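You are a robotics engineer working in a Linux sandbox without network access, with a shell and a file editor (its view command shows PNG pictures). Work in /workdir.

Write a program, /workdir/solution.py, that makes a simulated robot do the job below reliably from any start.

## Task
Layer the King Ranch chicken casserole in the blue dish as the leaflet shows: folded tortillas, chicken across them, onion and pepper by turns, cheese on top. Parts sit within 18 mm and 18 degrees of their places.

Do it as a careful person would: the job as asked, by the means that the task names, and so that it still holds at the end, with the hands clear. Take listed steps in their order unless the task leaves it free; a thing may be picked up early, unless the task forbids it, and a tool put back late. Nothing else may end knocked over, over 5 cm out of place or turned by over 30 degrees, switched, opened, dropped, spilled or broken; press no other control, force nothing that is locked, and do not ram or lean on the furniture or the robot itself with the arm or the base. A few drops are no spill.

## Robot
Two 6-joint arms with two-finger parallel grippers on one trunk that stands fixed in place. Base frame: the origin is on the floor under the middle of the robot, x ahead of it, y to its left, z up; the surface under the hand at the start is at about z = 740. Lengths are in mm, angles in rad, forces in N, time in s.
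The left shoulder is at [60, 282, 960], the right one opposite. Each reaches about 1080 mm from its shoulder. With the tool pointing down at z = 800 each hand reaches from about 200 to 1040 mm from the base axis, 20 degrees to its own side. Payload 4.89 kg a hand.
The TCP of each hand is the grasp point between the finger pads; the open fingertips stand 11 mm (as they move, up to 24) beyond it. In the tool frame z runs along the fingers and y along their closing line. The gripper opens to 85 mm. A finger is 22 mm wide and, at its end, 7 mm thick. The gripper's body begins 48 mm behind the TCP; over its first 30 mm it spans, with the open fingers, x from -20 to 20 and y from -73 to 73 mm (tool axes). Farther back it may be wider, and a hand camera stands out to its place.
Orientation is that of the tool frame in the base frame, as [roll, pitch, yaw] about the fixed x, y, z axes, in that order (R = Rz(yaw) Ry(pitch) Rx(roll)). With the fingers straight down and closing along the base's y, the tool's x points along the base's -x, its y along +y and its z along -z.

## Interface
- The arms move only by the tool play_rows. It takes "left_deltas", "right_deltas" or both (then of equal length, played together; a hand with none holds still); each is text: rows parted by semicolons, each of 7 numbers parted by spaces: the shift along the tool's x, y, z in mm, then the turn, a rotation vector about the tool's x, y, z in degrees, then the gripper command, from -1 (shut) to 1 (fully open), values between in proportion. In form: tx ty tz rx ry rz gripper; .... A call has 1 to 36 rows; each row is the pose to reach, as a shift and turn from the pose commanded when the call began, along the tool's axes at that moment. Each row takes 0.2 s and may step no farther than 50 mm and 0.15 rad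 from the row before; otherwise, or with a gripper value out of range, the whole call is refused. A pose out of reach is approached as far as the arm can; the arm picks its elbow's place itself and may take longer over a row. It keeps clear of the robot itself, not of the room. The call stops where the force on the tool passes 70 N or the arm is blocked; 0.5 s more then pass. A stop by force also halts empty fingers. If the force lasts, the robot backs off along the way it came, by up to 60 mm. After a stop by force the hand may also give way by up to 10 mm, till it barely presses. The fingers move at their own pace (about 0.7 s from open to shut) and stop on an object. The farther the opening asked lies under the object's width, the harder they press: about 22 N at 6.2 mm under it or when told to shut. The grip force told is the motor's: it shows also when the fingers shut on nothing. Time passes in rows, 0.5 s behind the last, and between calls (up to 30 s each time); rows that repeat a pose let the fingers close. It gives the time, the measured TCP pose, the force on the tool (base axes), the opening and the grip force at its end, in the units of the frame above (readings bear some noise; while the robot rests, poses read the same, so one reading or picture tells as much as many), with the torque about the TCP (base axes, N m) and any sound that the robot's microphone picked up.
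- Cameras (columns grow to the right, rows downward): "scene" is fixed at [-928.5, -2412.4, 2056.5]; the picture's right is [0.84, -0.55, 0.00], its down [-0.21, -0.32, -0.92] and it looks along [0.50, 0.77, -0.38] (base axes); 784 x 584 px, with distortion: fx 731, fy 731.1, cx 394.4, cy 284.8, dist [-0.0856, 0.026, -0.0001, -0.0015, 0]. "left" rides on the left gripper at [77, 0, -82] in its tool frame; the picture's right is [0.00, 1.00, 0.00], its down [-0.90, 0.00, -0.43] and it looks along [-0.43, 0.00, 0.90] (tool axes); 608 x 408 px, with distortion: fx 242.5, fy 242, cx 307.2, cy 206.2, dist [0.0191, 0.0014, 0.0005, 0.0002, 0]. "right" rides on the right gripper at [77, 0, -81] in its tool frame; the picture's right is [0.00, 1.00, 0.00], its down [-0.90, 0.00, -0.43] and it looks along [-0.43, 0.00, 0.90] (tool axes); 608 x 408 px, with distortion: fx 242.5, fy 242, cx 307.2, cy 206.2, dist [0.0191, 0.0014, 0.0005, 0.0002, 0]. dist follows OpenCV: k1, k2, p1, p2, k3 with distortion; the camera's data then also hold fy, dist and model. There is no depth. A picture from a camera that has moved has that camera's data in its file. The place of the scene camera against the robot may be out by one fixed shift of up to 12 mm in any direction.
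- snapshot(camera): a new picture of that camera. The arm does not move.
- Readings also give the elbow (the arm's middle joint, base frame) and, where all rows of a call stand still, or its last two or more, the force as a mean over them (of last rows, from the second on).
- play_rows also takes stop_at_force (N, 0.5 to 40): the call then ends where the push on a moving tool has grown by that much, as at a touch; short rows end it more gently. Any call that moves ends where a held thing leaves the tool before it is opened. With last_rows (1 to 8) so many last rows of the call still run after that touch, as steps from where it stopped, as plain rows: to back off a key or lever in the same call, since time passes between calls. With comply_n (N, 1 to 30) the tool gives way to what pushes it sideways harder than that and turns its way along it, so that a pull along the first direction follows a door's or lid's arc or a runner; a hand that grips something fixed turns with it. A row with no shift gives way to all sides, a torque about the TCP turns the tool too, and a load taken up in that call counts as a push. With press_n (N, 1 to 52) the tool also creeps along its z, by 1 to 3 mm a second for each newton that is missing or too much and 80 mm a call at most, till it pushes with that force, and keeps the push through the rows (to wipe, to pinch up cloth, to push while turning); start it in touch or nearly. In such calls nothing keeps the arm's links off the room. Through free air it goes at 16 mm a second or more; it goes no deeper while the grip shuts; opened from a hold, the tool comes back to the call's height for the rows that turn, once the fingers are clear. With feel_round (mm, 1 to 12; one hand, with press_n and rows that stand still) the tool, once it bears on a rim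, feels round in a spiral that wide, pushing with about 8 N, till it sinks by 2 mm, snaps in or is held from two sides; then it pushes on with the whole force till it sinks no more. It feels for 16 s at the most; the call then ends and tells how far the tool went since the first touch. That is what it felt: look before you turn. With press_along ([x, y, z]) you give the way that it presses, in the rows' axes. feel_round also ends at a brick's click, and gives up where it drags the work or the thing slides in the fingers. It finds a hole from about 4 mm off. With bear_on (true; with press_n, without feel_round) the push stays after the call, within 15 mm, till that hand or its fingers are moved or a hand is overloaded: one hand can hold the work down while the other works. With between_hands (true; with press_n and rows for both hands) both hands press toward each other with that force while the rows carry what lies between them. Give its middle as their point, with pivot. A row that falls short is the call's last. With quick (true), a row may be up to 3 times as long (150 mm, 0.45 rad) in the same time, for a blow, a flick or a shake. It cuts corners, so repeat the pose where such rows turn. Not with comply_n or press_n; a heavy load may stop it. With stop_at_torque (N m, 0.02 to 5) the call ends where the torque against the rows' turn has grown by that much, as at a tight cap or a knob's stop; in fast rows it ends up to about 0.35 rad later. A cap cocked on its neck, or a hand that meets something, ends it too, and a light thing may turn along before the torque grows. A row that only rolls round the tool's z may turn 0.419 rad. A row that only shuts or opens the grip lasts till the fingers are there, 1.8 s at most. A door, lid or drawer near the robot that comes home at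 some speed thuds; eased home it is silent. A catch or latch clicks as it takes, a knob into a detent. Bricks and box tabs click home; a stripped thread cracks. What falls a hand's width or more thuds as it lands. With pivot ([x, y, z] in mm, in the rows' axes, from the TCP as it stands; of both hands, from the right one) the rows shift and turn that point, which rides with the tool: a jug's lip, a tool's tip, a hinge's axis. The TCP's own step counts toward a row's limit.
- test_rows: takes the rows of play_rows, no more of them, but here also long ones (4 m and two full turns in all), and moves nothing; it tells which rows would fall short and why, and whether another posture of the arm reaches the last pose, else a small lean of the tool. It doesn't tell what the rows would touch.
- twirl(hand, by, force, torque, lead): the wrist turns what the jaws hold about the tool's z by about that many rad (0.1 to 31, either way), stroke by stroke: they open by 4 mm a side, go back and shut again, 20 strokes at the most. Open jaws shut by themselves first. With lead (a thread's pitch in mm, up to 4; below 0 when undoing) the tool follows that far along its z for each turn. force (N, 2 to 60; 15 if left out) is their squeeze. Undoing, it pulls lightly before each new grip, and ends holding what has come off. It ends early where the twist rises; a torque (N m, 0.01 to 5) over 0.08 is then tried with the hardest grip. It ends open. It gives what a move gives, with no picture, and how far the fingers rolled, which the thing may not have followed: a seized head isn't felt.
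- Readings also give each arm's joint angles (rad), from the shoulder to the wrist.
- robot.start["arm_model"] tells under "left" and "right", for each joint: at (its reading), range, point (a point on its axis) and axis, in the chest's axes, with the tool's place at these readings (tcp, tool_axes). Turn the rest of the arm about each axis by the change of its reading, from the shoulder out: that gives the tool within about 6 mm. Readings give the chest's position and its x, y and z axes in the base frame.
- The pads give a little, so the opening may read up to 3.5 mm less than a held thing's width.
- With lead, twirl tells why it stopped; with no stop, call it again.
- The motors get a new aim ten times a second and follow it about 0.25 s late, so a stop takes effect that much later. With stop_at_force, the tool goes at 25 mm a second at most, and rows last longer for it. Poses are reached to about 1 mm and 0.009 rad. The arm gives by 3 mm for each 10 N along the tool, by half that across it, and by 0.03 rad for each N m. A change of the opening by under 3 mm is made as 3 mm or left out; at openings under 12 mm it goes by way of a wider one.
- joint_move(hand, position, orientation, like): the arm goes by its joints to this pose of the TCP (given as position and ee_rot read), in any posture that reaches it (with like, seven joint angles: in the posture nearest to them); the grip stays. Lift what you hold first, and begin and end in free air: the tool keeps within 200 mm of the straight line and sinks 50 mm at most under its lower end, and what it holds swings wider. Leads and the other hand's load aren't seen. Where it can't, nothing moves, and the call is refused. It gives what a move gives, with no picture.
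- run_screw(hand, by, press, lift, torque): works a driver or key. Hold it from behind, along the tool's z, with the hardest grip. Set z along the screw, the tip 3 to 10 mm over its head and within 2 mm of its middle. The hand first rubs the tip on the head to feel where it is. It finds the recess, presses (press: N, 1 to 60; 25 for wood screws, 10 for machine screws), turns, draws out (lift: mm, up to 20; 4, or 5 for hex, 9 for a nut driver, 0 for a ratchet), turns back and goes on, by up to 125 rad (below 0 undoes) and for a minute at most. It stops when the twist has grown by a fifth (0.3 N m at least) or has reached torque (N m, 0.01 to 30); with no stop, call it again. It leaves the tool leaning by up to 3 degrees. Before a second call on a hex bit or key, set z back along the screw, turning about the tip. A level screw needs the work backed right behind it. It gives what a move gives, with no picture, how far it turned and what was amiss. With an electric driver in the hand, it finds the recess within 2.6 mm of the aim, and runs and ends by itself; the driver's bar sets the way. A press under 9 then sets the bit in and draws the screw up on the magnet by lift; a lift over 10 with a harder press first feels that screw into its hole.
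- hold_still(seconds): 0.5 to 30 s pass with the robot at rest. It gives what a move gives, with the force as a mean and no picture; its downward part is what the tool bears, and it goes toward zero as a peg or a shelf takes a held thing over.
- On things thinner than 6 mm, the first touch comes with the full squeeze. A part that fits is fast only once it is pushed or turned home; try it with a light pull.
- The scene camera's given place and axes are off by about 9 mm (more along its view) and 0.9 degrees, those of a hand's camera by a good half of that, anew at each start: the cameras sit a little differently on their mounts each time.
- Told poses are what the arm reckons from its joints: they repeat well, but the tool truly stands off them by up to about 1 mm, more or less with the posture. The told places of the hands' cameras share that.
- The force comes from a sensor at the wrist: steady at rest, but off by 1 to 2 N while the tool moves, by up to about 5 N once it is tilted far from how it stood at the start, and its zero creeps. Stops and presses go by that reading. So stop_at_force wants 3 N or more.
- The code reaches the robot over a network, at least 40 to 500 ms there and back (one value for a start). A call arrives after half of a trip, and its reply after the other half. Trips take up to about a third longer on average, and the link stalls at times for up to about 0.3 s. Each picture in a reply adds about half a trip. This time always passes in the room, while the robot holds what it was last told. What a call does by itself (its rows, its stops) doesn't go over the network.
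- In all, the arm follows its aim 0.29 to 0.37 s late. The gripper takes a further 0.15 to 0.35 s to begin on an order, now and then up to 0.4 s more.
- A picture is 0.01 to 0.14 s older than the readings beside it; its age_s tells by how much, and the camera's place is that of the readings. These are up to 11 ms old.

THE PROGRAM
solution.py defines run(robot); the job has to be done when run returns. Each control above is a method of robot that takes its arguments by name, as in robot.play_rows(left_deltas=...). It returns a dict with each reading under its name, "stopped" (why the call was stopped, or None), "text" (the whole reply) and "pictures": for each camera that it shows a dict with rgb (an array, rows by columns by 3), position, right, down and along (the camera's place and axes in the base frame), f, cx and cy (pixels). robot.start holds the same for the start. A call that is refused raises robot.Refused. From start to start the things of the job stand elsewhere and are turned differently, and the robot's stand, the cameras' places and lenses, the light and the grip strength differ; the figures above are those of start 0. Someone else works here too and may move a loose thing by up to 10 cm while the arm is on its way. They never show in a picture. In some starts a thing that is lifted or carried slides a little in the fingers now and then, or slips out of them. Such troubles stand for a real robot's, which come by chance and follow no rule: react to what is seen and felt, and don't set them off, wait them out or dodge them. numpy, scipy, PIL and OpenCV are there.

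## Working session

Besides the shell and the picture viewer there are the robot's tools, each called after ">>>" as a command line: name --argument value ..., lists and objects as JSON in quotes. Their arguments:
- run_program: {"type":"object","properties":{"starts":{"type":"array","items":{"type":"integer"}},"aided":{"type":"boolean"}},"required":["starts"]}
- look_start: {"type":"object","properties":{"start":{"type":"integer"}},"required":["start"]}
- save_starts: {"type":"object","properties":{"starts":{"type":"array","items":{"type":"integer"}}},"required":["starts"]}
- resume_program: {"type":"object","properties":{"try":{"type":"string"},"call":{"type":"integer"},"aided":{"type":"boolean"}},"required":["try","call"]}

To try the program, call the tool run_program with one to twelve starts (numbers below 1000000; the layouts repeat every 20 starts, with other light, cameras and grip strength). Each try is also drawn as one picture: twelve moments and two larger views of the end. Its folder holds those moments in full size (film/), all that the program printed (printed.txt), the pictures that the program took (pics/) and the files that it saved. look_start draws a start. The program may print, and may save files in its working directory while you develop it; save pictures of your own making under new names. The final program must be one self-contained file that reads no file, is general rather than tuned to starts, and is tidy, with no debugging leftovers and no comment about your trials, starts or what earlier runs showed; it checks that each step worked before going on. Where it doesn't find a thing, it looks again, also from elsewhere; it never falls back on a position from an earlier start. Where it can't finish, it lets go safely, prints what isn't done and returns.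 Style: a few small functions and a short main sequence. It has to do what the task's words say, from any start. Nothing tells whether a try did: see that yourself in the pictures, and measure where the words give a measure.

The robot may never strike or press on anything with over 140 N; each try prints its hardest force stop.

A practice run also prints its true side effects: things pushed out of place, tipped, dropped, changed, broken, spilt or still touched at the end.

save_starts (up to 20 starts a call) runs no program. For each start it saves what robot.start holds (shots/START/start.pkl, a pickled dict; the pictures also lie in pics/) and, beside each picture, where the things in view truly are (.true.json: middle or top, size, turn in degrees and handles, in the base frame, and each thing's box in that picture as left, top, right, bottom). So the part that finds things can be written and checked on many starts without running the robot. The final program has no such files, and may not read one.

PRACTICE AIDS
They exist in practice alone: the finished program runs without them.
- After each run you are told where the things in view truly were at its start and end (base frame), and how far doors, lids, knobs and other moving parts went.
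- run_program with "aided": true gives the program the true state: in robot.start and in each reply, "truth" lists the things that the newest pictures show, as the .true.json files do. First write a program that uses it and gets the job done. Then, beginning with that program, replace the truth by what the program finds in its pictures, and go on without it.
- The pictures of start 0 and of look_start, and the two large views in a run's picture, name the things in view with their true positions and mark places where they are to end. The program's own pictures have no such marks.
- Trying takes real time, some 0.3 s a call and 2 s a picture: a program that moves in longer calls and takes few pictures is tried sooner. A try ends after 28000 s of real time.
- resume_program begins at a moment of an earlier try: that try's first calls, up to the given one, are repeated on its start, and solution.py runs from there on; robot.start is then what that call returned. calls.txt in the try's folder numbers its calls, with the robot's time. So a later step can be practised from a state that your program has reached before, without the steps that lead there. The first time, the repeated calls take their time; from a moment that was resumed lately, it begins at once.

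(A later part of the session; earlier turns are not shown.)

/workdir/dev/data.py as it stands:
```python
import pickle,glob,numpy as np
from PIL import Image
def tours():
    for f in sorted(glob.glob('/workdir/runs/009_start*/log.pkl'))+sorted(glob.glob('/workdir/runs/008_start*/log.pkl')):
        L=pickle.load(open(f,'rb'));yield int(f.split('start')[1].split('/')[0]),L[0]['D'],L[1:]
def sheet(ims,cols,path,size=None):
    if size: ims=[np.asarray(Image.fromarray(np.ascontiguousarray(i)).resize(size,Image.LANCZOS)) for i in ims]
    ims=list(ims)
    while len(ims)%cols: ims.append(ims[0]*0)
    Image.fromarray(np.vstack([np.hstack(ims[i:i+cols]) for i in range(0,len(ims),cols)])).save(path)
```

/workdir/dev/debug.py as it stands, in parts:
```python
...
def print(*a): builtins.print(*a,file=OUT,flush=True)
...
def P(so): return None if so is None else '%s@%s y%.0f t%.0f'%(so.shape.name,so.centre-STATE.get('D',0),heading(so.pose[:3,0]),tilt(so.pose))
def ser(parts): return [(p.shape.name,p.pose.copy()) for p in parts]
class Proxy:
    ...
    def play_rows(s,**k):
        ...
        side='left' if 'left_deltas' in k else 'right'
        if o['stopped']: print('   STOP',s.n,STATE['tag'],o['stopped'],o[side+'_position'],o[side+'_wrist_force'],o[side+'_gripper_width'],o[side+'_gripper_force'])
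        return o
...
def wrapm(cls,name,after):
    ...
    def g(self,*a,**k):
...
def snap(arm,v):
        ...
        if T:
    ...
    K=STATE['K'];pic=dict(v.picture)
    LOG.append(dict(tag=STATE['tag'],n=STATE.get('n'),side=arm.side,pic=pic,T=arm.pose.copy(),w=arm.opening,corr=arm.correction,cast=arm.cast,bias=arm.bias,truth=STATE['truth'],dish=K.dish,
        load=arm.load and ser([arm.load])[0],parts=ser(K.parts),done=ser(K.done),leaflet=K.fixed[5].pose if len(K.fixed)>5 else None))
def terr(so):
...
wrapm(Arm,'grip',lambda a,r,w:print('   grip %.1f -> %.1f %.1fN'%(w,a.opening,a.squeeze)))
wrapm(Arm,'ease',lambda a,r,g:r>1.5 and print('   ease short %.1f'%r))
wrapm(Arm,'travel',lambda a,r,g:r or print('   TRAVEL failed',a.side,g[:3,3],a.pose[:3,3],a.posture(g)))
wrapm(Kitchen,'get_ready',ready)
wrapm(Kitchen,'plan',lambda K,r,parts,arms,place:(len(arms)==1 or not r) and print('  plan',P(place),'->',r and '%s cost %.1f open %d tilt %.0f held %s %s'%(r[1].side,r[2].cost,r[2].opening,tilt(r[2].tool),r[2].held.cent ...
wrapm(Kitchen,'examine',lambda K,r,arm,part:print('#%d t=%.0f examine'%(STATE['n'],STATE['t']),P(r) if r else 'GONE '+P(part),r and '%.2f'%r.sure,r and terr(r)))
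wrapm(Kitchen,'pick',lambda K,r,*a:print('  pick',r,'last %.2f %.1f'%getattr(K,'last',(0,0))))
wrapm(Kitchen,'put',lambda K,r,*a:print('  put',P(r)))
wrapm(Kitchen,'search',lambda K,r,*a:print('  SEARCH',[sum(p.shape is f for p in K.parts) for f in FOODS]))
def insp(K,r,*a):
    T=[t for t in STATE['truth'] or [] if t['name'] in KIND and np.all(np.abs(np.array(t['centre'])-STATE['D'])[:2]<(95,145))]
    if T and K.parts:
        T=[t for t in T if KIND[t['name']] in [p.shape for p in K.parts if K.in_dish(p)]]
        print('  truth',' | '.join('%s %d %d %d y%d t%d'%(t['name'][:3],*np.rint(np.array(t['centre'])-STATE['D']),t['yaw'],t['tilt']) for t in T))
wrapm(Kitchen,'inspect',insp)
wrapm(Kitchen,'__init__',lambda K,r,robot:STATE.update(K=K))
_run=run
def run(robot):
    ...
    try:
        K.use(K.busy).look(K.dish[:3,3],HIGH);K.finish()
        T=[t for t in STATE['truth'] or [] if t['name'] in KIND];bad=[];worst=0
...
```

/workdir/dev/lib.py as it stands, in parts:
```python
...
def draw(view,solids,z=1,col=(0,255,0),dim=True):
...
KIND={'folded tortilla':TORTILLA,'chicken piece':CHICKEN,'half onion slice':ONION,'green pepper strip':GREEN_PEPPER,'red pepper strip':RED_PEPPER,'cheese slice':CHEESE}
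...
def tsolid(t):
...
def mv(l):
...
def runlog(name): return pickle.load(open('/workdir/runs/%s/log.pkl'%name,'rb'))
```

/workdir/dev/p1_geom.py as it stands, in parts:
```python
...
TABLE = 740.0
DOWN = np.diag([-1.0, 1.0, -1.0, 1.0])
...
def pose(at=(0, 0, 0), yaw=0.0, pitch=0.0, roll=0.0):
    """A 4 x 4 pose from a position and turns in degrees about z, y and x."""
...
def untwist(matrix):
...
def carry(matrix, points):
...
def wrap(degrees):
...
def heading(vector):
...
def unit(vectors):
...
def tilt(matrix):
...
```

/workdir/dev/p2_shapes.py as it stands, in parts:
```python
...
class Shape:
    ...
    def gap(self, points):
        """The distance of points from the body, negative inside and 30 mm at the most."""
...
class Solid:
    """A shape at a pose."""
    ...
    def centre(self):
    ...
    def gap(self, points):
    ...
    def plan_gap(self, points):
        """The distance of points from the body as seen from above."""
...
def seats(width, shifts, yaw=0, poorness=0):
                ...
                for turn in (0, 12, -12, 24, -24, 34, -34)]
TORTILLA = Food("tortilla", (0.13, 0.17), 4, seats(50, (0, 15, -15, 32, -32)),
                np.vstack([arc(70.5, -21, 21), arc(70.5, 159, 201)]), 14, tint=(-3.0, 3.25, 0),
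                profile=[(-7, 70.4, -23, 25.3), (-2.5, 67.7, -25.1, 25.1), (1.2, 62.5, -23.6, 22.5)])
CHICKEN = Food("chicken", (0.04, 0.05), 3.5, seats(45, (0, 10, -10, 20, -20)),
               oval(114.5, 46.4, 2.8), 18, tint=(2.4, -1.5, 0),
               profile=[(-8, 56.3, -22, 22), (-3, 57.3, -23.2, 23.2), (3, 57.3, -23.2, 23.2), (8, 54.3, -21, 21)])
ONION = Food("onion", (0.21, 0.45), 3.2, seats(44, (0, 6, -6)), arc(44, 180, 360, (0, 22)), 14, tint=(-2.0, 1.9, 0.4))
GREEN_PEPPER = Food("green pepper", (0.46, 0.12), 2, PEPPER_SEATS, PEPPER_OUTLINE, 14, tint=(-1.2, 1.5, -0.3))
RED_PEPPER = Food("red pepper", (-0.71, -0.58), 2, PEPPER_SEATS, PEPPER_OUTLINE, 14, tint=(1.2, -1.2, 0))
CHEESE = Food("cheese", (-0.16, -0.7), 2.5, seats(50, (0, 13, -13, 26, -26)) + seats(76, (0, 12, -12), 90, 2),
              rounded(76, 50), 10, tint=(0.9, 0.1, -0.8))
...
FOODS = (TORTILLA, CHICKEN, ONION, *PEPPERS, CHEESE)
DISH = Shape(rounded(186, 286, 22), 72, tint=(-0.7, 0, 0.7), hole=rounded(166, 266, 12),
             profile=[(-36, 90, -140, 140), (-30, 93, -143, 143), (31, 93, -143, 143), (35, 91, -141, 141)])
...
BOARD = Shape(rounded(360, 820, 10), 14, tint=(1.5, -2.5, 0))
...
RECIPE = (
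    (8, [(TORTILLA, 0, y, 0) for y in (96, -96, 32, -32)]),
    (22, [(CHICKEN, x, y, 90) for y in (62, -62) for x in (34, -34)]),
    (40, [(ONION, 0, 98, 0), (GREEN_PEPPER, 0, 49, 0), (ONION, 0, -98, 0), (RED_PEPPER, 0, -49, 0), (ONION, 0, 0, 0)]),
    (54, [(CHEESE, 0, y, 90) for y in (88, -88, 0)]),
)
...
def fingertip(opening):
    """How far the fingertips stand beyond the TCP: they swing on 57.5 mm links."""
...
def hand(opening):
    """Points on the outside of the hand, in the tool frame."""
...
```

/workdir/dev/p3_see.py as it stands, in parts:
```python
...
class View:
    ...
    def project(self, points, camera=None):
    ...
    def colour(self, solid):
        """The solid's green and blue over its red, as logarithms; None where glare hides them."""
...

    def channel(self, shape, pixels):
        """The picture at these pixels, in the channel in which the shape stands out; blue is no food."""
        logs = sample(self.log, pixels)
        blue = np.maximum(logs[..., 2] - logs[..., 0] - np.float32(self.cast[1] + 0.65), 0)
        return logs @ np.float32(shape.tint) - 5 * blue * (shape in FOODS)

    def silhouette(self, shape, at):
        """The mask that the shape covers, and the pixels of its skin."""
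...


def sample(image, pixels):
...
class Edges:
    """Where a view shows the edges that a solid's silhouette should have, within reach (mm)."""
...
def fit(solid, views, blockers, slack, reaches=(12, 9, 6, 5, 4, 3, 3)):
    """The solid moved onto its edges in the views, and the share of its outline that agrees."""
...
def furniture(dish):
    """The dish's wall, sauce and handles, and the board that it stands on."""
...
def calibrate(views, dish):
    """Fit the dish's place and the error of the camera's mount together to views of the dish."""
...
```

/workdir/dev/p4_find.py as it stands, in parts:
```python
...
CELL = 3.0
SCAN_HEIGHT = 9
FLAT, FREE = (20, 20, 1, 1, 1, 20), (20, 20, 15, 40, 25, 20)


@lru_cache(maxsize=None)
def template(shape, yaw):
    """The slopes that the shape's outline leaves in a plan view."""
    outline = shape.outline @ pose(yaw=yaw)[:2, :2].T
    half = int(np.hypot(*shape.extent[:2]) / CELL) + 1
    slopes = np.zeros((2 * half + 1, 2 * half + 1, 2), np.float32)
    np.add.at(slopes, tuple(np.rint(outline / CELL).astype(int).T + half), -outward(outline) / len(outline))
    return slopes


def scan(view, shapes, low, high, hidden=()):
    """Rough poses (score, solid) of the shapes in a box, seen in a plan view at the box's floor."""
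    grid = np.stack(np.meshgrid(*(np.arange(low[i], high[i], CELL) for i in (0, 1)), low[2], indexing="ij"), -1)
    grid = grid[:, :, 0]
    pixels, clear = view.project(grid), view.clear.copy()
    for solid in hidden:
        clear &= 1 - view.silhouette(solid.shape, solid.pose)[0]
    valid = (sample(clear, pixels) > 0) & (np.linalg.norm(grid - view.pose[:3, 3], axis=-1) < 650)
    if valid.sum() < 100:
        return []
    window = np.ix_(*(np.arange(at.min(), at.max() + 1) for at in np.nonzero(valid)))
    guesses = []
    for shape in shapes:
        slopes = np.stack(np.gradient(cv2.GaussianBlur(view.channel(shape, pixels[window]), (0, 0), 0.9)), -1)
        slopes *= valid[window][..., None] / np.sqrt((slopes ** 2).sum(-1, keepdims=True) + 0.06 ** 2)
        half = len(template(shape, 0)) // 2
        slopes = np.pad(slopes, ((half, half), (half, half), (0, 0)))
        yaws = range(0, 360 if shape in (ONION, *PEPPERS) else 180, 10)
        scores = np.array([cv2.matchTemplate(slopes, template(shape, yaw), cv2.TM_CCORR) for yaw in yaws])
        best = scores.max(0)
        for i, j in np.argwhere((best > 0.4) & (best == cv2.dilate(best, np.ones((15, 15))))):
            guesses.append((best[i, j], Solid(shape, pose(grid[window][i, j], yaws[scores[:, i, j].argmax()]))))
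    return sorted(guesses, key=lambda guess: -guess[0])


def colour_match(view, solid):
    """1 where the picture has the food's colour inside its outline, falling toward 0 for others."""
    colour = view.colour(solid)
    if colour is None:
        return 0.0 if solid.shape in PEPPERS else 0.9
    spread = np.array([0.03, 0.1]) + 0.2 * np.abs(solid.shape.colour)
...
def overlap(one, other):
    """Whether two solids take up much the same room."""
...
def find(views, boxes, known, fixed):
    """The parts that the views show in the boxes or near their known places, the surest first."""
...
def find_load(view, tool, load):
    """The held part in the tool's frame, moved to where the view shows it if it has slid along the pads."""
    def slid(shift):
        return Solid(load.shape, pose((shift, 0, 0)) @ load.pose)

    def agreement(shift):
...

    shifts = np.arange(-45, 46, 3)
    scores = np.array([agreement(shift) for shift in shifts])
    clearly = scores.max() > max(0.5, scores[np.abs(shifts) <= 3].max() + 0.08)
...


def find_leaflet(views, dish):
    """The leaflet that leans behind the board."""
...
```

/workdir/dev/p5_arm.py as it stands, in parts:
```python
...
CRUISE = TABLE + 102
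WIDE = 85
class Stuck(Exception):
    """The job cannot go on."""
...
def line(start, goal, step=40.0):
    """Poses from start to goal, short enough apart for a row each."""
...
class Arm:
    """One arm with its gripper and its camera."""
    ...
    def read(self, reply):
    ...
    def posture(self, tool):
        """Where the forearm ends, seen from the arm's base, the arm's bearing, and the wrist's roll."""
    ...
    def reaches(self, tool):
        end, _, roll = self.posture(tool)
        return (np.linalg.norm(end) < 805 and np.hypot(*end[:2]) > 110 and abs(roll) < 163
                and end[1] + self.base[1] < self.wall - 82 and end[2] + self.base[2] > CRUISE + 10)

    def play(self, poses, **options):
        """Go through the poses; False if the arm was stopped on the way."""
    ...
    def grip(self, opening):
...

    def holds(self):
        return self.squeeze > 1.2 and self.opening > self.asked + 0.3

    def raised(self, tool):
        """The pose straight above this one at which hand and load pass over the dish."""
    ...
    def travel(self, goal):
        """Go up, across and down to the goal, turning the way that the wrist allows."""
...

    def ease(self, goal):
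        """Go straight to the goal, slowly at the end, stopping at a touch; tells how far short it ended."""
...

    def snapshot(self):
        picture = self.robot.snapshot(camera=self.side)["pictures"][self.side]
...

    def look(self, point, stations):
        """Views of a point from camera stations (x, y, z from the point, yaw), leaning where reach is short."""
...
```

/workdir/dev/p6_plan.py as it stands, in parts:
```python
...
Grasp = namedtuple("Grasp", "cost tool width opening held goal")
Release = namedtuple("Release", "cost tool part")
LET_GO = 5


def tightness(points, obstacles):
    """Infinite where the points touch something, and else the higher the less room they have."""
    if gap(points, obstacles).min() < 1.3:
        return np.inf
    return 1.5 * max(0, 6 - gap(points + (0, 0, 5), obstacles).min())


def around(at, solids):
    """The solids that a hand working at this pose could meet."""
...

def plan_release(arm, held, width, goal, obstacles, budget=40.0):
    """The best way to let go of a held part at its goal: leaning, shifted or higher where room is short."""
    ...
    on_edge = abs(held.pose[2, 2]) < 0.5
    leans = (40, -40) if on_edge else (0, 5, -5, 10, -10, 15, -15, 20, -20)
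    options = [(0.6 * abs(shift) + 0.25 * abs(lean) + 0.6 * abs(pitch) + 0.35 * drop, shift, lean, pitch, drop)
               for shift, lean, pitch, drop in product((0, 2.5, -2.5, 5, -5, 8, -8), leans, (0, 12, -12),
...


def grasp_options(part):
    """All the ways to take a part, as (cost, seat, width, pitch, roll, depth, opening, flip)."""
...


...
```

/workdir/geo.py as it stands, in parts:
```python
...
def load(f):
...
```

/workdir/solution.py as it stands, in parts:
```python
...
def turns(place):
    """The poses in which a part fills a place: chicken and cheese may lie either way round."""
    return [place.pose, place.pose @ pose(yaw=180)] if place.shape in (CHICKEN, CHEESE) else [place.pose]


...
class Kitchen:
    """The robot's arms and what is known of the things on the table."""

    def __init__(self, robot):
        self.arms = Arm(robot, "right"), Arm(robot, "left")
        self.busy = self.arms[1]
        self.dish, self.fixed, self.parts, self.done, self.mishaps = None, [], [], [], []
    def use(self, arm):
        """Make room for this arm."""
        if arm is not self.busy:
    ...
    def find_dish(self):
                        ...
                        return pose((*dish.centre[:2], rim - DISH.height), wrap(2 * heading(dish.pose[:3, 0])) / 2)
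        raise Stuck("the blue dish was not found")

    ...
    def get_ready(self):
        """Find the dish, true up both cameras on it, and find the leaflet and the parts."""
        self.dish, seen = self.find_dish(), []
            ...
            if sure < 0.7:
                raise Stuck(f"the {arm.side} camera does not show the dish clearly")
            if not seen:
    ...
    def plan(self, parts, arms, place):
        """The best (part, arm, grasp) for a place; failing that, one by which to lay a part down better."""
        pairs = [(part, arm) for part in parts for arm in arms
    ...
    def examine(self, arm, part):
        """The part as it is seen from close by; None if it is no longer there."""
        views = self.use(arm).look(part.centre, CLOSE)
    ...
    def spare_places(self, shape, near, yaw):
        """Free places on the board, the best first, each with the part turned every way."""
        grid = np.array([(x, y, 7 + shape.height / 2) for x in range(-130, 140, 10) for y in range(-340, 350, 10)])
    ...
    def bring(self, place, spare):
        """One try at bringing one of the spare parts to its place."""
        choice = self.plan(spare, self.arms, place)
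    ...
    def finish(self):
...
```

```bash
cd /workdir/dev; python - <<'E'
s=open('p3_see.py').read()
a=s.index('    def channel(self');b=s.index('    def silhouette(self')
s=s[:a]+'''    def channel(self, shape, pixels):
        """The picture at these pixels, in the channel in which the shape stands out."""
        return sample(self.log, pixels) @ np.float32(shape.tint)

'''+s[b:]
open('p3_see.py','w').write(s)
s=open('p4_find.py').read()
s=s.replace('''    shifts = np.arange(-45, 46, 3)
''','''    blue = view.log[..., 2] - view.log[..., 0] - view.cast[1] > 0.65
    view.log[blue] = np.log(BROWN)
    shifts = np.arange(-45, 46, 3)
''').replace("SCAN_HEIGHT = 9\n","SCAN_HEIGHT = 9\nBROWN = (75, 50, 40)\n")
s=s.replace('''moved to where the view shows it if it has slid along the pads."""''','''moved to where the view shows it if it has slid along the pads.

    The blue dish behind it is painted brown first, since the foods' tints are made for the board.
    """''')
open('p4_find.py','w').write(s)
s=open('p2_shapes.py').read()
for a,b in (("(0.13, 0.17)","(0.12, 0.16)"),("(0.04, 0.05)","(0.01, 0.0)"),("(0.21, 0.45)","(0.19, 0.42)"),("(0.46, 0.12)","(0.45, 0.07)"),("(-0.71, -0.58)","(-0.73, -0.6)"),("(-0.16, -0.7)","(-0.17, -0.7)")):
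    assert a in s;s=s.replace(a,b)
open('p2_shapes.py','w').write(s)

s=open('p5_arm.py').read()
s=s.replace('''        end, _, roll = self.posture(tool)
        return (np.linalg.norm(end) < 805 and np.hypot(*end[:2]) > 110 and abs(roll) < 163
                and end[1] + self.base[1] < self.wall - 82 and end[2] + self.base[2] > CRUISE + 10)
''','''        end, _, roll = self.posture(tool)
        leftmost = max(end[1] + self.base[1], carry(tool, np.array([0, 0, -290.0]))[1])
        return (np.linalg.norm(end) < 805 and np.hypot(*end[:2]) > 110 and abs(roll) < 163
                and leftmost < self.wall - 82 and end[2] + self.base[2] > CRUISE + 10)
''')
a=s.index('    def ease(self');b=s.index('    def snapshot(self')
s=s[:a]+'''    def ease(self, goal, slow=18.0, step=2.0):
        """Go straight to the goal, the last stretch slowly, stopping at a touch; tells how far short it ended."""
        way = goal[:3, 3] - self.pose[:3, 3]
        near = pose(-unit(way) * min(slow, np.linalg.norm(way))) @ goal
        if not self.play(line(self.pose, near, 30) + line(near, goal, step) + [goal], stop_at_force=4):
            self.play([pose(-unit(way) * 1.5) @ self.pose] * 2)
        return np.linalg.norm(goal[:3, 3] - self.pose[:3, 3])

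    def let_go(self, opening):
        """Open the jaws, back out along the fingers and rise."""
        self.grip(opening)
        self.load = None
        back = self.pose @ pose((0, 0, -28))
        self.play(line(self.pose, back, 7) + line(back, self.raised(back)))

'''+s[b:]
open('p5_arm.py','w').write(s)

s=open('p6_plan.py').read()
s=s.replace('''    if gap(points, obstacles).min() < 1.3:
        return np.inf
    return 1.5 * max(0, 6 - gap(points + (0, 0, 5), obstacles).min())
''','''    nearest = gap(points, obstacles).min()
    if nearest < 0.4:
        return np.inf
    return 10 * max(0, 1.4 - nearest) + 1.5 * max(0, 6 - gap(points + (0, 0, 5), obstacles).min())
''')
s=s.replace("leans = (40, -40) if on_edge","leans = (32, -32, 40, -40) if on_edge")
s=s.replace("options = [(0.6 * abs(shift) + 0.25 * abs(lean) + 0.6 * abs(pitch) + 0.35 * drop, shift, lean, pitch, drop)","options = [(0.4 * abs(shift) + 0.06 * shift ** 2 + 0.25 * abs(lean) + 0.6 * abs(pitch) + 0.35 * drop,\n                shift, lean, pitch, drop)")
a=s.index('def grasp_options')
s=s[:a]+'''@lru_cache(maxsize=None)
def grasp_options(shape, standing):
    """The ways to take a part, the best first, as (cost, seat, width, pitch, roll, depth, opening, flip).

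    standing is 0 for a part that lies flat, and 1 or -1 as its y points up or down.
    """
    places, half, options = shape.seats, shape.height / 2, []
    if standing:
        places = [(pose(seat[:3, 3], roll=-90 * standing), shape.height, abs(poorness - 3))
                  for seat, _, poorness in places]
    for (seat, width, poorness), pitch, roll, shallow, (spare, narrowness), flip in product(
            places, (0, 15, -15, 30, -30), (0, 4, -4, 8, -8, 12, -12, 17, -17, 24, -24), (-3, *range(10)),
            ((14, 0), (9, 1.5), (6, 4)), (0, 180)):
        depth = half - 2.5 - shallow
        bite = half + depth - width / 2 * np.sin(np.radians(abs(roll)))
        if bite > 2.5:
            cost = poorness + 0.12 * abs(pitch) + 0.3 * abs(roll) + 0.7 * abs(shallow) + 3 * max(0, 5 - bite)
            options.append((cost + narrowness, seat, width, pitch, roll, depth, min(width + spare, WIDE), flip))
    return sorted(options, key=lambda option: option[0])


def plan_grasp(arm, part, obstacles, goals=(), budget=BUDGET):
    """The best way to take a part; with goals, the best from which it can also be laid at one of them."""
    best, releases, near = Grasp(budget, None, 0, 0, None, None), {}, around(part.pose, obstacles)
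    standing = np.sign(part.pose[2, 1]) * (tilt(part.pose) > 55)
    for cost, seat, width, pitch, roll, depth, opening, flip in grasp_options(part.shape, standing):
        if cost >= best.cost:
            break
        into_seat = pose(yaw=flip) @ DOWN @ pose((0, 0, depth - fingertip(width)))
        tool = part.pose @ seat @ pose(pitch=pitch, roll=roll) @ into_seat
        tips = carry(tool, hand(width)[:18])
        if gap(tips, near).min() < 0.4 or not arm.reaches(tool):
            continue
        points = np.vstack([carry(tool, hand(opening)), tips])
        cost += 0.06 * tilt(tool) + tightness(points, near)
        way = [-tool[:3, 2] * back for back in (12, 25, 40)] + [(0, 0, up) for up in (12, 25, 45)]
        if (cost >= best.cost or not arm.reaches(pose((0, 0, 80)) @ tool)
                or any(gap(points + step, near).min() < 0.4 for step in way)):
            continue
        held = Solid(part.shape, np.linalg.inv(seat @ pose(pitch=pitch) @ into_seat))
        for goal in goals:
            key = id(seat), pitch, flip, round(depth / 2), id(goal)
            if key not in releases:
                releases[key] = plan_release(arm, held, width, goal, obstacles, best.cost - cost)
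            if releases[key] and cost + releases[key].cost < best.cost:
                best = Grasp(cost + releases[key].cost, tool, width, opening, held, goal)
        if not goals:
            best = Grasp(cost, tool, width, opening, held, None)
    return best if best.held else None


def plan_drag(arm, part, obstacles):
    """For a part too hemmed in to be taken: the shut fingers' pose on top of it, and the way to draw it clear."""
    near, hull = around(part.pose, obstacles), part.hull() + (0, 0, 4)
    top = carry(part.pose, part.shape.seats[0][0][:3, 3]) + (0, 0, part.shape.height / 2 + fingertip(0))
    tools = [pose(top, heading(part.pose[:3, 0]) + turn) @ DOWN for turn in (0, 180, 90, -90)]
    best, touching = (BUDGET, None), min(gap(hull, near).min(), 1) - 1
    for length, direction in product((25, 45), range(0, 360, 30)):
        way = pose(yaw=direction)[:3, 0] * length
        steps = np.linspace(0, 1, 6)[:, None, None] * way
        clear = [tool for tool in tools if arm.reaches(tool) and arm.reaches(pose(way) @ tool)
                 and gap(carry(tool, hand(0)) + steps, near).min() > 2]
        if clear and gap(hull + steps, near).min() > touching:
            grasp = plan_grasp(arm, Solid(part.shape, pose(way) @ part.pose), obstacles, budget=min(best[0], 15))
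            if grasp:
                best = grasp.cost, (clear[0], way)
    return best[1]


'''
s=s.replace("LET_GO = 5\n","LET_GO = 5\nBUDGET = 50.0\n").replace("budget=40.0","budget=BUDGET")
open('p6_plan.py','w').write(s.rstrip()+'\n')
E
cat > p7_work.py <<'E'


# ---------------------------------------------------------------- the work

CLOSE = ((-35, 60, 195, 0), (-35, -60, 195, 0), (-105, 0, 195, 0))
HIGH = ((-70, 0, 330, 0),)
ROUND_DISH = ((-50, 0, 310, 0), (-75, -35, 350, 80), (-75, 35, 350, -80))
INTO_DISH = ((-50, 55, 245, 0), (-50, -55, 245, 0))
BOARD_TO_WALL = 630
TOLERANCE = 14


def turns(place):
    """The poses in which a part fills a place: chicken and cheese may lie either way round."""
    return [place.pose, place.pose @ pose(yaw=180)] if place.shape in (CHICKEN, CHEESE) else [place.pose]


def miss(part, place):
    """How far a part is from a place: the larger of millimetres, with height counted twice, and degrees."""
    if part.shape is not place.shape:
        return np.inf
    errors = [untwist(np.linalg.inv(at) @ part.pose) for at in turns(place)]
    return min(max(np.linalg.norm(error[:3] * (1, 1, 2)), np.linalg.norm(error[3:])) for error in errors)


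class Kitchen:
    """The robot's arms and what is known of the things on the table.

    fixed holds the furniture, the leaflet and the finished layers, parts all that is still loose or
    in the layer at hand, places that layer's places, and mishaps the spots where a try went wrong.
    """

    def __init__(self, robot):
        self.arms = Arm(robot, "right"), Arm(robot, "left")
        self.busy = self.arms[1]
        self.dish, self.fixed, self.parts, self.places, self.mishaps = None, [], [], [], []

    def use(self, arm):
        """Make room for this arm."""
        if arm is not self.busy:
            self.busy.travel(self.busy.rest)
        self.busy = arm
        return arm

    def find_dish(self):
        rim = TABLE + BOARD.height + DISH.height
        for x, y in product((630, 430, 830), (40, -260, 300)):
            for view in self.use(self.arms[y > 100]).look((x, y, TABLE), ((-85, 0, 420, 0),)):
                for _, guess in scan(view, [DISH], (250, -600, rim), (1100, 700, rim))[:3]:
                    dish, sure = fit(Solid(DISH, guess.pose @ pose((0, 0, -DISH.height / 2))), [view], [],
                                     (30, 30, 10, 1, 1, 10), (20, 14, 9, 6, 4))
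                    if sure > 0.5:
                        return pose((*dish.centre[:2], rim - DISH.height), wrap(2 * heading(dish.pose[:3, 0])) / 2)
        raise Stuck("the blue dish was not found")

    def sweep(self, arm, xs, ys):
        """Views from high over the arm's side of the table."""
        return [view for x in xs for y in (ys if x == xs[0] else ys[::-1])
                for view in self.use(arm).look(carry(self.dish, np.array([x, arm.sign * y, 8.0])), HIGH)]

    def true_up(self, arm):
        """Calibrate the arm's camera on the dish, which the first arm thereby places; gives the views taken."""
        views = []
        for stations in (ROUND_DISH, INTO_DISH, HIGH):
            views += self.use(arm).look(self.dish[:3, 3], stations) + self.sweep(arm, (190, -40), (0, 300))
            dish, correction, sure = calibrate(views, self.dish)
            if sure > 0.7:
                break
        else:
            raise Stuck(f"the {arm.side} camera does not show the dish clearly")
        if not self.fixed:
            self.dish, self.fixed = dish, furniture(dish)
        arm.correction, arm.bias = correction, dish[:3, 3] - self.dish[:3, 3]
        arm.pose[:3, 3] -= arm.bias
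        for view in views:
            view.pose = pose(-arm.bias) @ view.told @ correction
        colours = (view.colour(self.fixed[1]) for view in views)
        arm.cast[:] = next((colour for colour in colours if colour is not None), 0)
        return views

    def get_ready(self):
        """Find the dish, true up both cameras on it, and find the leaflet and the parts."""
        self.dish = self.find_dish()
        self.arms[1].wall = self.dish[1, 3] + BOARD_TO_WALL
        views = [view for arm in self.arms for view in self.true_up(arm)]
        self.fixed.append(find_leaflet(views, self.dish))
        self.note(views, self.dish[:3, 3], 700)

    def note(self, views, middle, radius, astray=False):
        """Bring the parts up to date with what the views show round a point, and give those seen.

        astray also looks for parts that lie on others, on the dish's rim or on its handles.
        """
        def box(shapes, back, ahead, aside, floor, hidden=()):
            low = np.maximum(middle[:2] - radius, self.dish[:2, 3] - (back, aside))
            high = np.minimum(middle[:2] + radius, self.dish[:2, 3] + (ahead, aside))
            return shapes, np.r_[low, floor + SCAN_HEIGHT], high, hidden

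        def gone(old):
            in_view = any(Edges(view, old, 3, self.fixed[:1] + found).share > 0.8 for view in views)
            return in_view or any(overlap(old, part) for part in found)

        laid = {solid.shape for solid in self.fixed}
        boxes = [box([food for food in FOODS if food not in laid], 330, 420, 620, self.dish[2, 3],
                     [self.fixed[0], self.fixed[5]])]
        if self.places:
            shapes = list(dict.fromkeys(place.shape for place in self.places))
            level = self.places[0].centre[2] - self.places[0].shape.height / 2
            boxes.append(box(shapes, 115, 115, 165, level))
            boxes += astray * [box(shapes, 220, 220, 270, self.dish[2, 3] + height) for height in (35, 70)]
        known = [old for old in self.parts if np.all(np.abs(old.centre - middle) < radius - 50)]
        found = find(views, boxes, known, self.fixed)
        self.parts = [old for old in self.parts
                      if not (gone(old) if old in known else any(overlap(old, part) for part in found))] + found
        return found

    def in_dish(self, part):
        return self.fixed[1].plan_gap(part.centre) < 15

    def obstacles(self, without=None):
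        return self.fixed + [part for part in self.parts if part is not without]

    def inspect(self, arm, astray=False):
        middle = self.dish[:3, 3]
        self.note(self.use(arm).look(middle, INTO_DISH + astray * HIGH), middle, 280 if astray else 190, astray)

    def search(self, again):
        """Look over the dish and the whole table afresh, from other places each time."""
        self.inspect(self.busy, astray=True)
        xs, ys = ((200, -100), (40, 330)) if again % 2 else ((260, 60, -160), (140, 430))
        for arm in sorted(self.arms, key=lambda arm: arm is not self.busy):
            self.note(self.sweep(arm, xs, ys), self.dish[:3, 3], 700)

    def examine(self, arm, part):
        """The part as it is seen from close by; None if it is no longer there."""
        views = self.use(arm).look(part.centre, CLOSE)
        found = [new for new in self.note(views, part.centre, 190)
                 if new.shape is part.shape and np.linalg.norm(new.centre - part.centre) < 35]
        if not found:
            self.mishaps.append(part.centre)
            self.note(views + arm.look(part.centre, HIGH), part.centre, 300, astray=True)
        return found[0] if found else None

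    def tries(self, part):
        return sum(np.linalg.norm(part.centre - spot) < 20 for spot in self.mishaps)

    def plan(self, parts, place):
        """The best (part, arm, grasp) for a place; failing that, one by which to lay a part down better."""
        pairs = [(part, arm) for part in parts for arm in self.arms
                 if arm.sign * (part.centre[1] - self.dish[1, 3]) > -150]
        for goals in (turns(place), ()):
            best, budget = None, BUDGET
            for part, arm in pairs:
                extra = 3 * (arm is not self.busy) + 8 * self.tries(part)
                if not goals or tilt(part.pose) < 55:
                    grasp = plan_grasp(arm, part, self.obstacles(part), goals, budget - extra)
                    if grasp:
                        best, budget = (part, arm, grasp), grasp.cost + extra
            if best:
                return best
        return None

    def drag(self, part):
        """Draw a part that cannot be taken into the open, with the shut fingers lightly on top of it."""
        for arm in sorted(self.arms, key=lambda arm: -arm.sign * (part.centre[1] - self.dish[1, 3])):
            tool, way = plan_drag(arm, part, self.obstacles(part)) or (None, None)
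            if tool is not None:
                self.use(arm).asked = 0
                if arm.travel(pose((0, 0, 30)) @ tool):
                    arm.ease(pose((0, 0, -6)) @ tool, step=1)
                    arm.play([arm.pose] * 4 + line(arm.pose, pose(way) @ arm.pose, 3), press_n=4)
                    arm.travel(arm.raised(arm.pose))
                self.note(arm.look(part.centre, CLOSE), part.centre, 190)
                return

    def pick(self, arm, part, grasp):
        """Take the part, if it is still where it was, and lift it; False if that did not work."""
        above, leeway = grasp.tool @ pose((0, 0, -40)), self.tries(part)
        self.use(arm).asked = grasp.opening
        if not arm.travel(above):
            return False
        seen, sure = fit(part, [arm.snapshot()], self.fixed[:1], (10, 10, 1, 1, 1, 10))
        self.last = sure, miss(seen, part)
        if sure < 0.65 - 0.2 * leeway or miss(seen, part) > 5 + 3 * leeway:
            return False
        if arm.ease(grasp.tool) < 4.5 + leeway:
            arm.grip(grasp.width - part.shape.pinch)
            if not arm.holds(3):
                arm.grip(arm.asked - 3)
        if not arm.holds():
            arm.let_go(grasp.opening)
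            return False
        self.parts.remove(part)
        arm.load = Solid(part.shape, np.linalg.inv(arm.pose) @ grasp.tool @ grasp.held.pose)
        arm.play(line(arm.pose, pose((0, 0, 25)) @ arm.pose, 9))
        return True

    def spare_places(self, shape, near, yaw):
        """Free places on the board, the best first, each with the part turned every way."""
        grid = [(x, y, (BOARD.height + shape.height) / 2) for x in range(-130, 140, 10) for y in range(-340, 350, 10)]
        spots = carry(self.fixed[4].pose, np.array(grid))
        things = np.vstack([solid.hull() for solid in self.obstacles(without=None) if solid.shape is not BOARD])
        room = cKDTree(things[:, :2]).query(spots[:, :2])[0] * (self.fixed[1].plan_gap(spots) > 0)
        worth = np.minimum(room, shape.extent[0] + 35) - 0.05 * np.linalg.norm(spots - near, axis=1)
        return [pose(spot, yaw + turn) for spot in spots[np.argsort(-worth)[:60:12]]
                for turn in (0, 180, 45, -45, 90, -90, 135, -135)]

    def put(self, arm, width, goal):
        """Lay the load at the goal, allowing for a slide in the fingers; the part as laid, or None."""
        for _ in range(2):
            release = plan_release(arm, arm.load, width, goal, self.obstacles())
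            if not (release and arm.travel(arm.raised(release.tool)) and arm.holds()):
                return None
            before, arm.load = arm.load, find_load(arm.snapshot(), arm.pose, arm.load)
            if arm.load is before:
                break
        else:
            return None
        if arm.ease(release.tool) > 10 or not arm.holds():
            return None
        arm.let_go(round(width) + LET_GO)
        return Solid(release.part.shape, pose((*(release.part.centre - goal[:3, 3])[:2], 0)) @ goal)

    def deliver(self, arm, part, grasp, place):
        """Lay the load at its place, else on the board for a new grasp, and see where it has ended."""
        goals = [] if grasp.goal is None else [grasp.goal]
        for goal in goals + self.spare_places(part.shape, part.centre, heading(place.pose[:3, 0])):
            if not arm.holds():
                break
            laid = self.put(arm, grasp.width, goal)
            if laid:
                self.parts.append(laid)
                if self.in_dish(laid) or self.in_dish(part):
                    self.inspect(arm)
                return
        arm.set_down()
        spot = np.r_[arm.pose[:2, 3], self.dish[2, 3]]
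        self.note(arm.look(spot + (0, 0, 50), CLOSE[:2] + HIGH), spot, 260, astray=True)
        if self.fixed[1].plan_gap(spot) < 30:
            self.inspect(arm, astray=True)

    def bring(self, place, spare):
        """One try at bringing one of the spare parts to its place."""
        part = min(spare, key=self.tries)
        part, arm, _ = self.plan(spare, place) or (part, self.arms[part.centre[1] > self.dish[1, 3]], None)
        part = self.examine(arm, part)
        if not part:
            return
        _, arm, grasp = self.plan([part], place) or (None, None, None)
        if not grasp:
            self.drag(part)
        elif self.pick(arm, part, grasp):
            self.deliver(arm, part, grasp, place)
        self.mishaps.append(part.centre)

    def lay(self, height, layer):
        """Fill the places of one layer, taking first what has gone astray in the dish."""
        self.places = [Solid(shape, self.dish @ pose((x, y, height + shape.height / 2), yaw))
                       for shape, x, y, yaw in layer]
        for again in range(len(layer) + 14):
            nearest = {place: min(self.parts, key=lambda part: miss(part, place), default=None) for place in self.places}
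            placed = {place: part for place, part in nearest.items() if part and miss(part, place) < TOLERANCE}
            empty = [place for place in self.places if place not in placed]
            loose = [part for part in self.parts if part not in placed.values()]
            if not empty:
                self.fixed, self.parts = self.fixed + list(placed.values()), loose
                return
            strays = [part for part in loose if self.in_dish(part) and part.shape in [p.shape for p in empty]]
            place = next(place for place in empty if not strays or place.shape is strays[0].shape)
            spare = strays[:1] or [part for part in loose if part.shape is place.shape]
            if spare:
                self.bring(place, spare)
            else:
                self.search(again)
        raise Stuck(f"no {place.shape.name} could be brought to its place")

    def clear_hands(self):
        self.busy.set_down()
        self.busy.travel(self.busy.rest)


def run(robot):
    kitchen, layers = Kitchen(robot), list(RECIPE)
    try:
        kitchen.get_ready()
        while layers:
            kitchen.lay(*layers[0])
            layers.pop(0)
    except (Stuck, robot.Refused) as trouble:
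        left = dict.fromkeys(shape.name for _, layer in layers for shape, *_ in layer)
        print(f"Not finished: {trouble}. Still to be laid: {', '.join(left)}.")
    kitchen.clear_hands()
E
python - <<'E'
s=open('/workdir/dev/p5_arm.py').read()
s=s.replace('''    def holds(self):
        return self.squeeze > 1.2 and self.opening > self.asked + 0.3
''','''    def holds(self, force=1.2):
        return self.squeeze > force and self.opening > self.asked + 0.3
''')
s=s.replace('''    def snapshot(self''','''    def set_down(self):
        """Empty the hand: a load that is still held is lowered until it touches, and let go."""
        if self.load and self.holds():
            height = carry(self.pose, self.load.hull())[:, 2].min() - TABLE
            self.ease(pose((0, 0, -height)) @ self.pose, slow=height)
            self.let_go(self.opening + 8)
        self.load = None

    def snapshot(self''')
open('/workdir/dev/p5_arm.py','w').write(s)
s=open('/workdir/dev/debug.py').read()
s=s.replace("done=ser(K.done)","done=ser(K.fixed[6:])").replace("cast=arm.cast,","cast=arm.cast.copy(),")
s=s.replace("lambda K,r,parts,arms,place:(len(arms)==1 or not r) and print('  plan',P(place),'->',r and '%s cost %.1f open %d tilt %.0f held %s %s'%(r[1].side,r[2].cost,r[2].opening,tilt(r[2].tool),r[2].held.centre,'REGRASP' if r[2].goal is None else ''),'cpu %.0f'%STATE['cpu']))",
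 "lambda K,r,parts,place:print('  plan',len(parts),P(place),'->',r and '%s cost %.1f open %d tilt %.0f held %s %s'%(r[1].side,r[2].cost,r[2].opening,tilt(r[2].tool),r[2].held.centre,'REGRASP' if r[2].goal is None else ''),'cpu %.0f'%STATE['cpu']))")
s=s.replace("wrapm(Arm,'ease',lambda a,r,g:","wrapm(Arm,'ease',lambda a,r,g,**k:").replace("K.finish()","K.clear_hands()")
s=s.replace("wrapm(Kitchen,'put',lambda K,r,*a:print('  put',P(r)))","""wrapm(Kitchen,'put',lambda K,r,*a:print('  put',P(r)))
wrapm(Kitchen,'drag',lambda K,r,p:print('  DRAG',P(p),'cpu %.0f'%STATE['cpu']))
wrapm(Kitchen,'deliver',lambda K,r,*a:None)
wrapm(Kitchen,'note',lambda K,r,*a,**k:(k.get('astray') or len(a)>3 and a[3]) and print('  ASTRAY',[P(p)+' %.2f '%p.sure+terr(p) for p in r if p.shape in [q.shape for q in K.places]],'cpu %.0f'%STATE['cpu']))
_fl=find_load
def find_load(v,t,load):
    r=_fl(v,t,load)
    if r is not load: print('   SLIDE seen',r.centre-load.centre)
    return r""")
s=s.replace("def insp(K,r,*a):\n","def insp(K,r,*a,**k):\n    print('  seen',' | '.join('%s %d %d %d y%.0f t%.0f'%(p.shape.name[:3],*np.rint(p.centre-STATE['D']),heading(p.pose[:3,0]),tilt(p.pose)) for p in K.parts if K.in_dish(p)))\n")
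s=s.replace("print('   STOP',s.n,STATE['tag'],o['stopped'],","print('   STOP',s.n,STATE['tag'],o['stopped'][:70],")
s=s.replace("print('   TRAVEL failed',a.side,g[:3,3],a.pose[:3,3],a.posture(g))","print('   TRAVEL failed',a.side,g[:3,3],a.pose[:3,3])")
open('/workdir/dev/debug.py','w').write(s)
E
./build.sh; export OMP_NUM_THREADS=1; python /tmp/f.py | grep -E "^(tort|chi|oni|che)|pepper 0" | cut -c1-90;  python /tmp/e.py | tail -12
```

```text
1195 ../solution.py
tortilla 0 59 updated 0 err mm/deg of updated: mean 0 max 0
tortilla 1 59 updated 49 err mm/deg of updated: mean [1.6 1.6] max [6.5 2.7]
tortilla 2 59 updated 52 err mm/deg of updated: mean [0.9 0. ] max [6.4 0. ]
chicken 0 56 updated 0 err mm/deg of updated: mean 0 max 0
chicken 1 56 updated 43 err mm/deg of updated: mean [2.  1.7] max [9.7 2.9]
chicken 2 56 updated 56 err mm/deg of updated: mean [1.7 0. ] max [5. 0.]
onion 0 40 updated 0 err mm/deg of updated: mean 0 max 0
onion 1 40 updated 39 err mm/deg of updated: mean [1.9 1.6] max [4.6 3. ]
onion 2 40 updated 40 err mm/deg of updated: mean [1.5 0. ] max [5. 0.]
green pepper 0 21 updated 0 err mm/deg of updated: mean 0 max 0
red pepper 0 14 updated 0 err mm/deg of updated: mean 0 max 0
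cheese 0 39 updated 0 err mm/deg of updated: mean 0 max 0
cheese 1 39 updated 39 err mm/deg of updated: mean [1.8 1.4] max [3.2 3. ]
cheese 2 39 updated 39 err mm/deg of updated: mean [1.5 0. ] max [4.3 0. ]
011_start8 294 EXTRA onion [  1.2 -91.   47.7] 0.7402768300843643
011_start12 294 MISS half onion slice (np.float64(18.80132889662683), 3)
011_start12 294 EXTRA onion [  1.1 -90.2  50.9] 0.7922733074280969
011_start13 378 MISS half onion slice (inf, 0)
011_start4 196 MISS chicken piece (np.float64(70.13430456708281), 1)
011_start4 216 MISS chicken piece (np.float64(70.39735761355512), 0)
tortilla 143 miss mean 1.4 max 5.0 sure min 0.82 p10 0.88 cpu 0.6 dz -0.2
chicken 138 miss mean 1.2 max 2.5 sure min 0.74 p10 0.89 cpu 1.5 dz -0.1
onion 112 miss mean 2.0 max 6.2 sure min 0.73 p10 0.75 cpu 1.6 dz -0.5
green pepper 52 miss mean 2.3 max 4.1 sure min 0.81 p10 0.86 cpu 1.6 dz -1.0
red pepper 26 miss mean 1.8 max 4.3 sure min 0.84 p10 0.85 cpu 2.0 dz -0.6
cheese 78 miss mean 2.3 max 4.6 sure min 0.79 p10 0.83 cpu 0.5 dz -0.3
```

```bash
cd /workdir/dev; cat > /tmp/d.py <<'E'
import sys;sys.path.insert(0,'/workdir/dev')
from lib import *
ims=[]
for name,n,kind in (('011_start12',294,ONION),('011_start13',378,ONION),('011_start4',196,CHICKEN)):
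    I=[l for l in runlog(name) if l['tag']=='inspect'];k=[l['n'] for l in I].index(n)
    for l in I[k:k+2]:
        v=mv(l);im=draw(v,[],3,dim=False)[::-1,::-1].copy();F=furniture(l['dish'])
        for t in l['truth']:
            if KIND.get(t['name']) is kind and F[1].plan_gap(np.array(t['centre']))<0:
                s=tsolid(t);e=Edges(v,s,3,F[:1]);print(name,s.centre,'%.2f'%fit(s,[v],F[:1],FLAT)[1],'%.2f'%colour_match(v,s),v.colour(s))
                for p,q,st in zip(v.project(carry(s.pose,e.anchors)),e.found,e.strength):
                    cv2.circle(im,tuple(int(x) for x in p*3+1),1,(0,255,255),-1);cv2.circle(im,tuple(int(x) for x in q*3+1),2,(255,0,0) if st>.5 else (0,0,255),-1)
        u,w=(v.project(l['dish'][:3,3]+(0,0,40))*3).astype(int);im=np.pad(im,((300,300),(450,450),(0,0)))
        ims.append(im[w+60:w+540,u:u+900][::-1,::-1])
sheet(ims,2,'/tmp/a.png')
E
python /tmp/d.py
```

```text
011_start12 [632.  60. 801.] 0.94 1.00 [0.2 0.4]
011_start12 [631. -30. 801.] 0.94 1.00 [0.2 0.4]
011_start12 [ 632. -120.  801.] 0.60 1.00 [0.2 0.4]
011_start12 [632.  60. 801.] 0.56 1.00 [0.2 0.4]
011_start12 [631. -30. 801.] 0.99 1.00 [0.2 0.4]
011_start12 [ 632. -120.  801.] 0.94 1.00 [0.2 0.4]
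011_start13 [630. 110. 801.] 0.95 1.00 [0.2 0.4]
011_start13 [630. 110. 801.] 0.50 1.00 [0.2 0.4]
011_start4 [716. 132. 785.] 0.95 0.90 None
011_start4 [646. 132. 785.] 0.72 0.90 None
011_start4 [716.   8. 785.] 0.97 0.90 None
011_start4 [716. 132. 785.] 0.97 0.70 [-0.1 -0.2]
011_start4 [646. 132. 785.] 0.77 0.90 None
011_start4 [716.   8. 785.] 0.96 0.90 None
```

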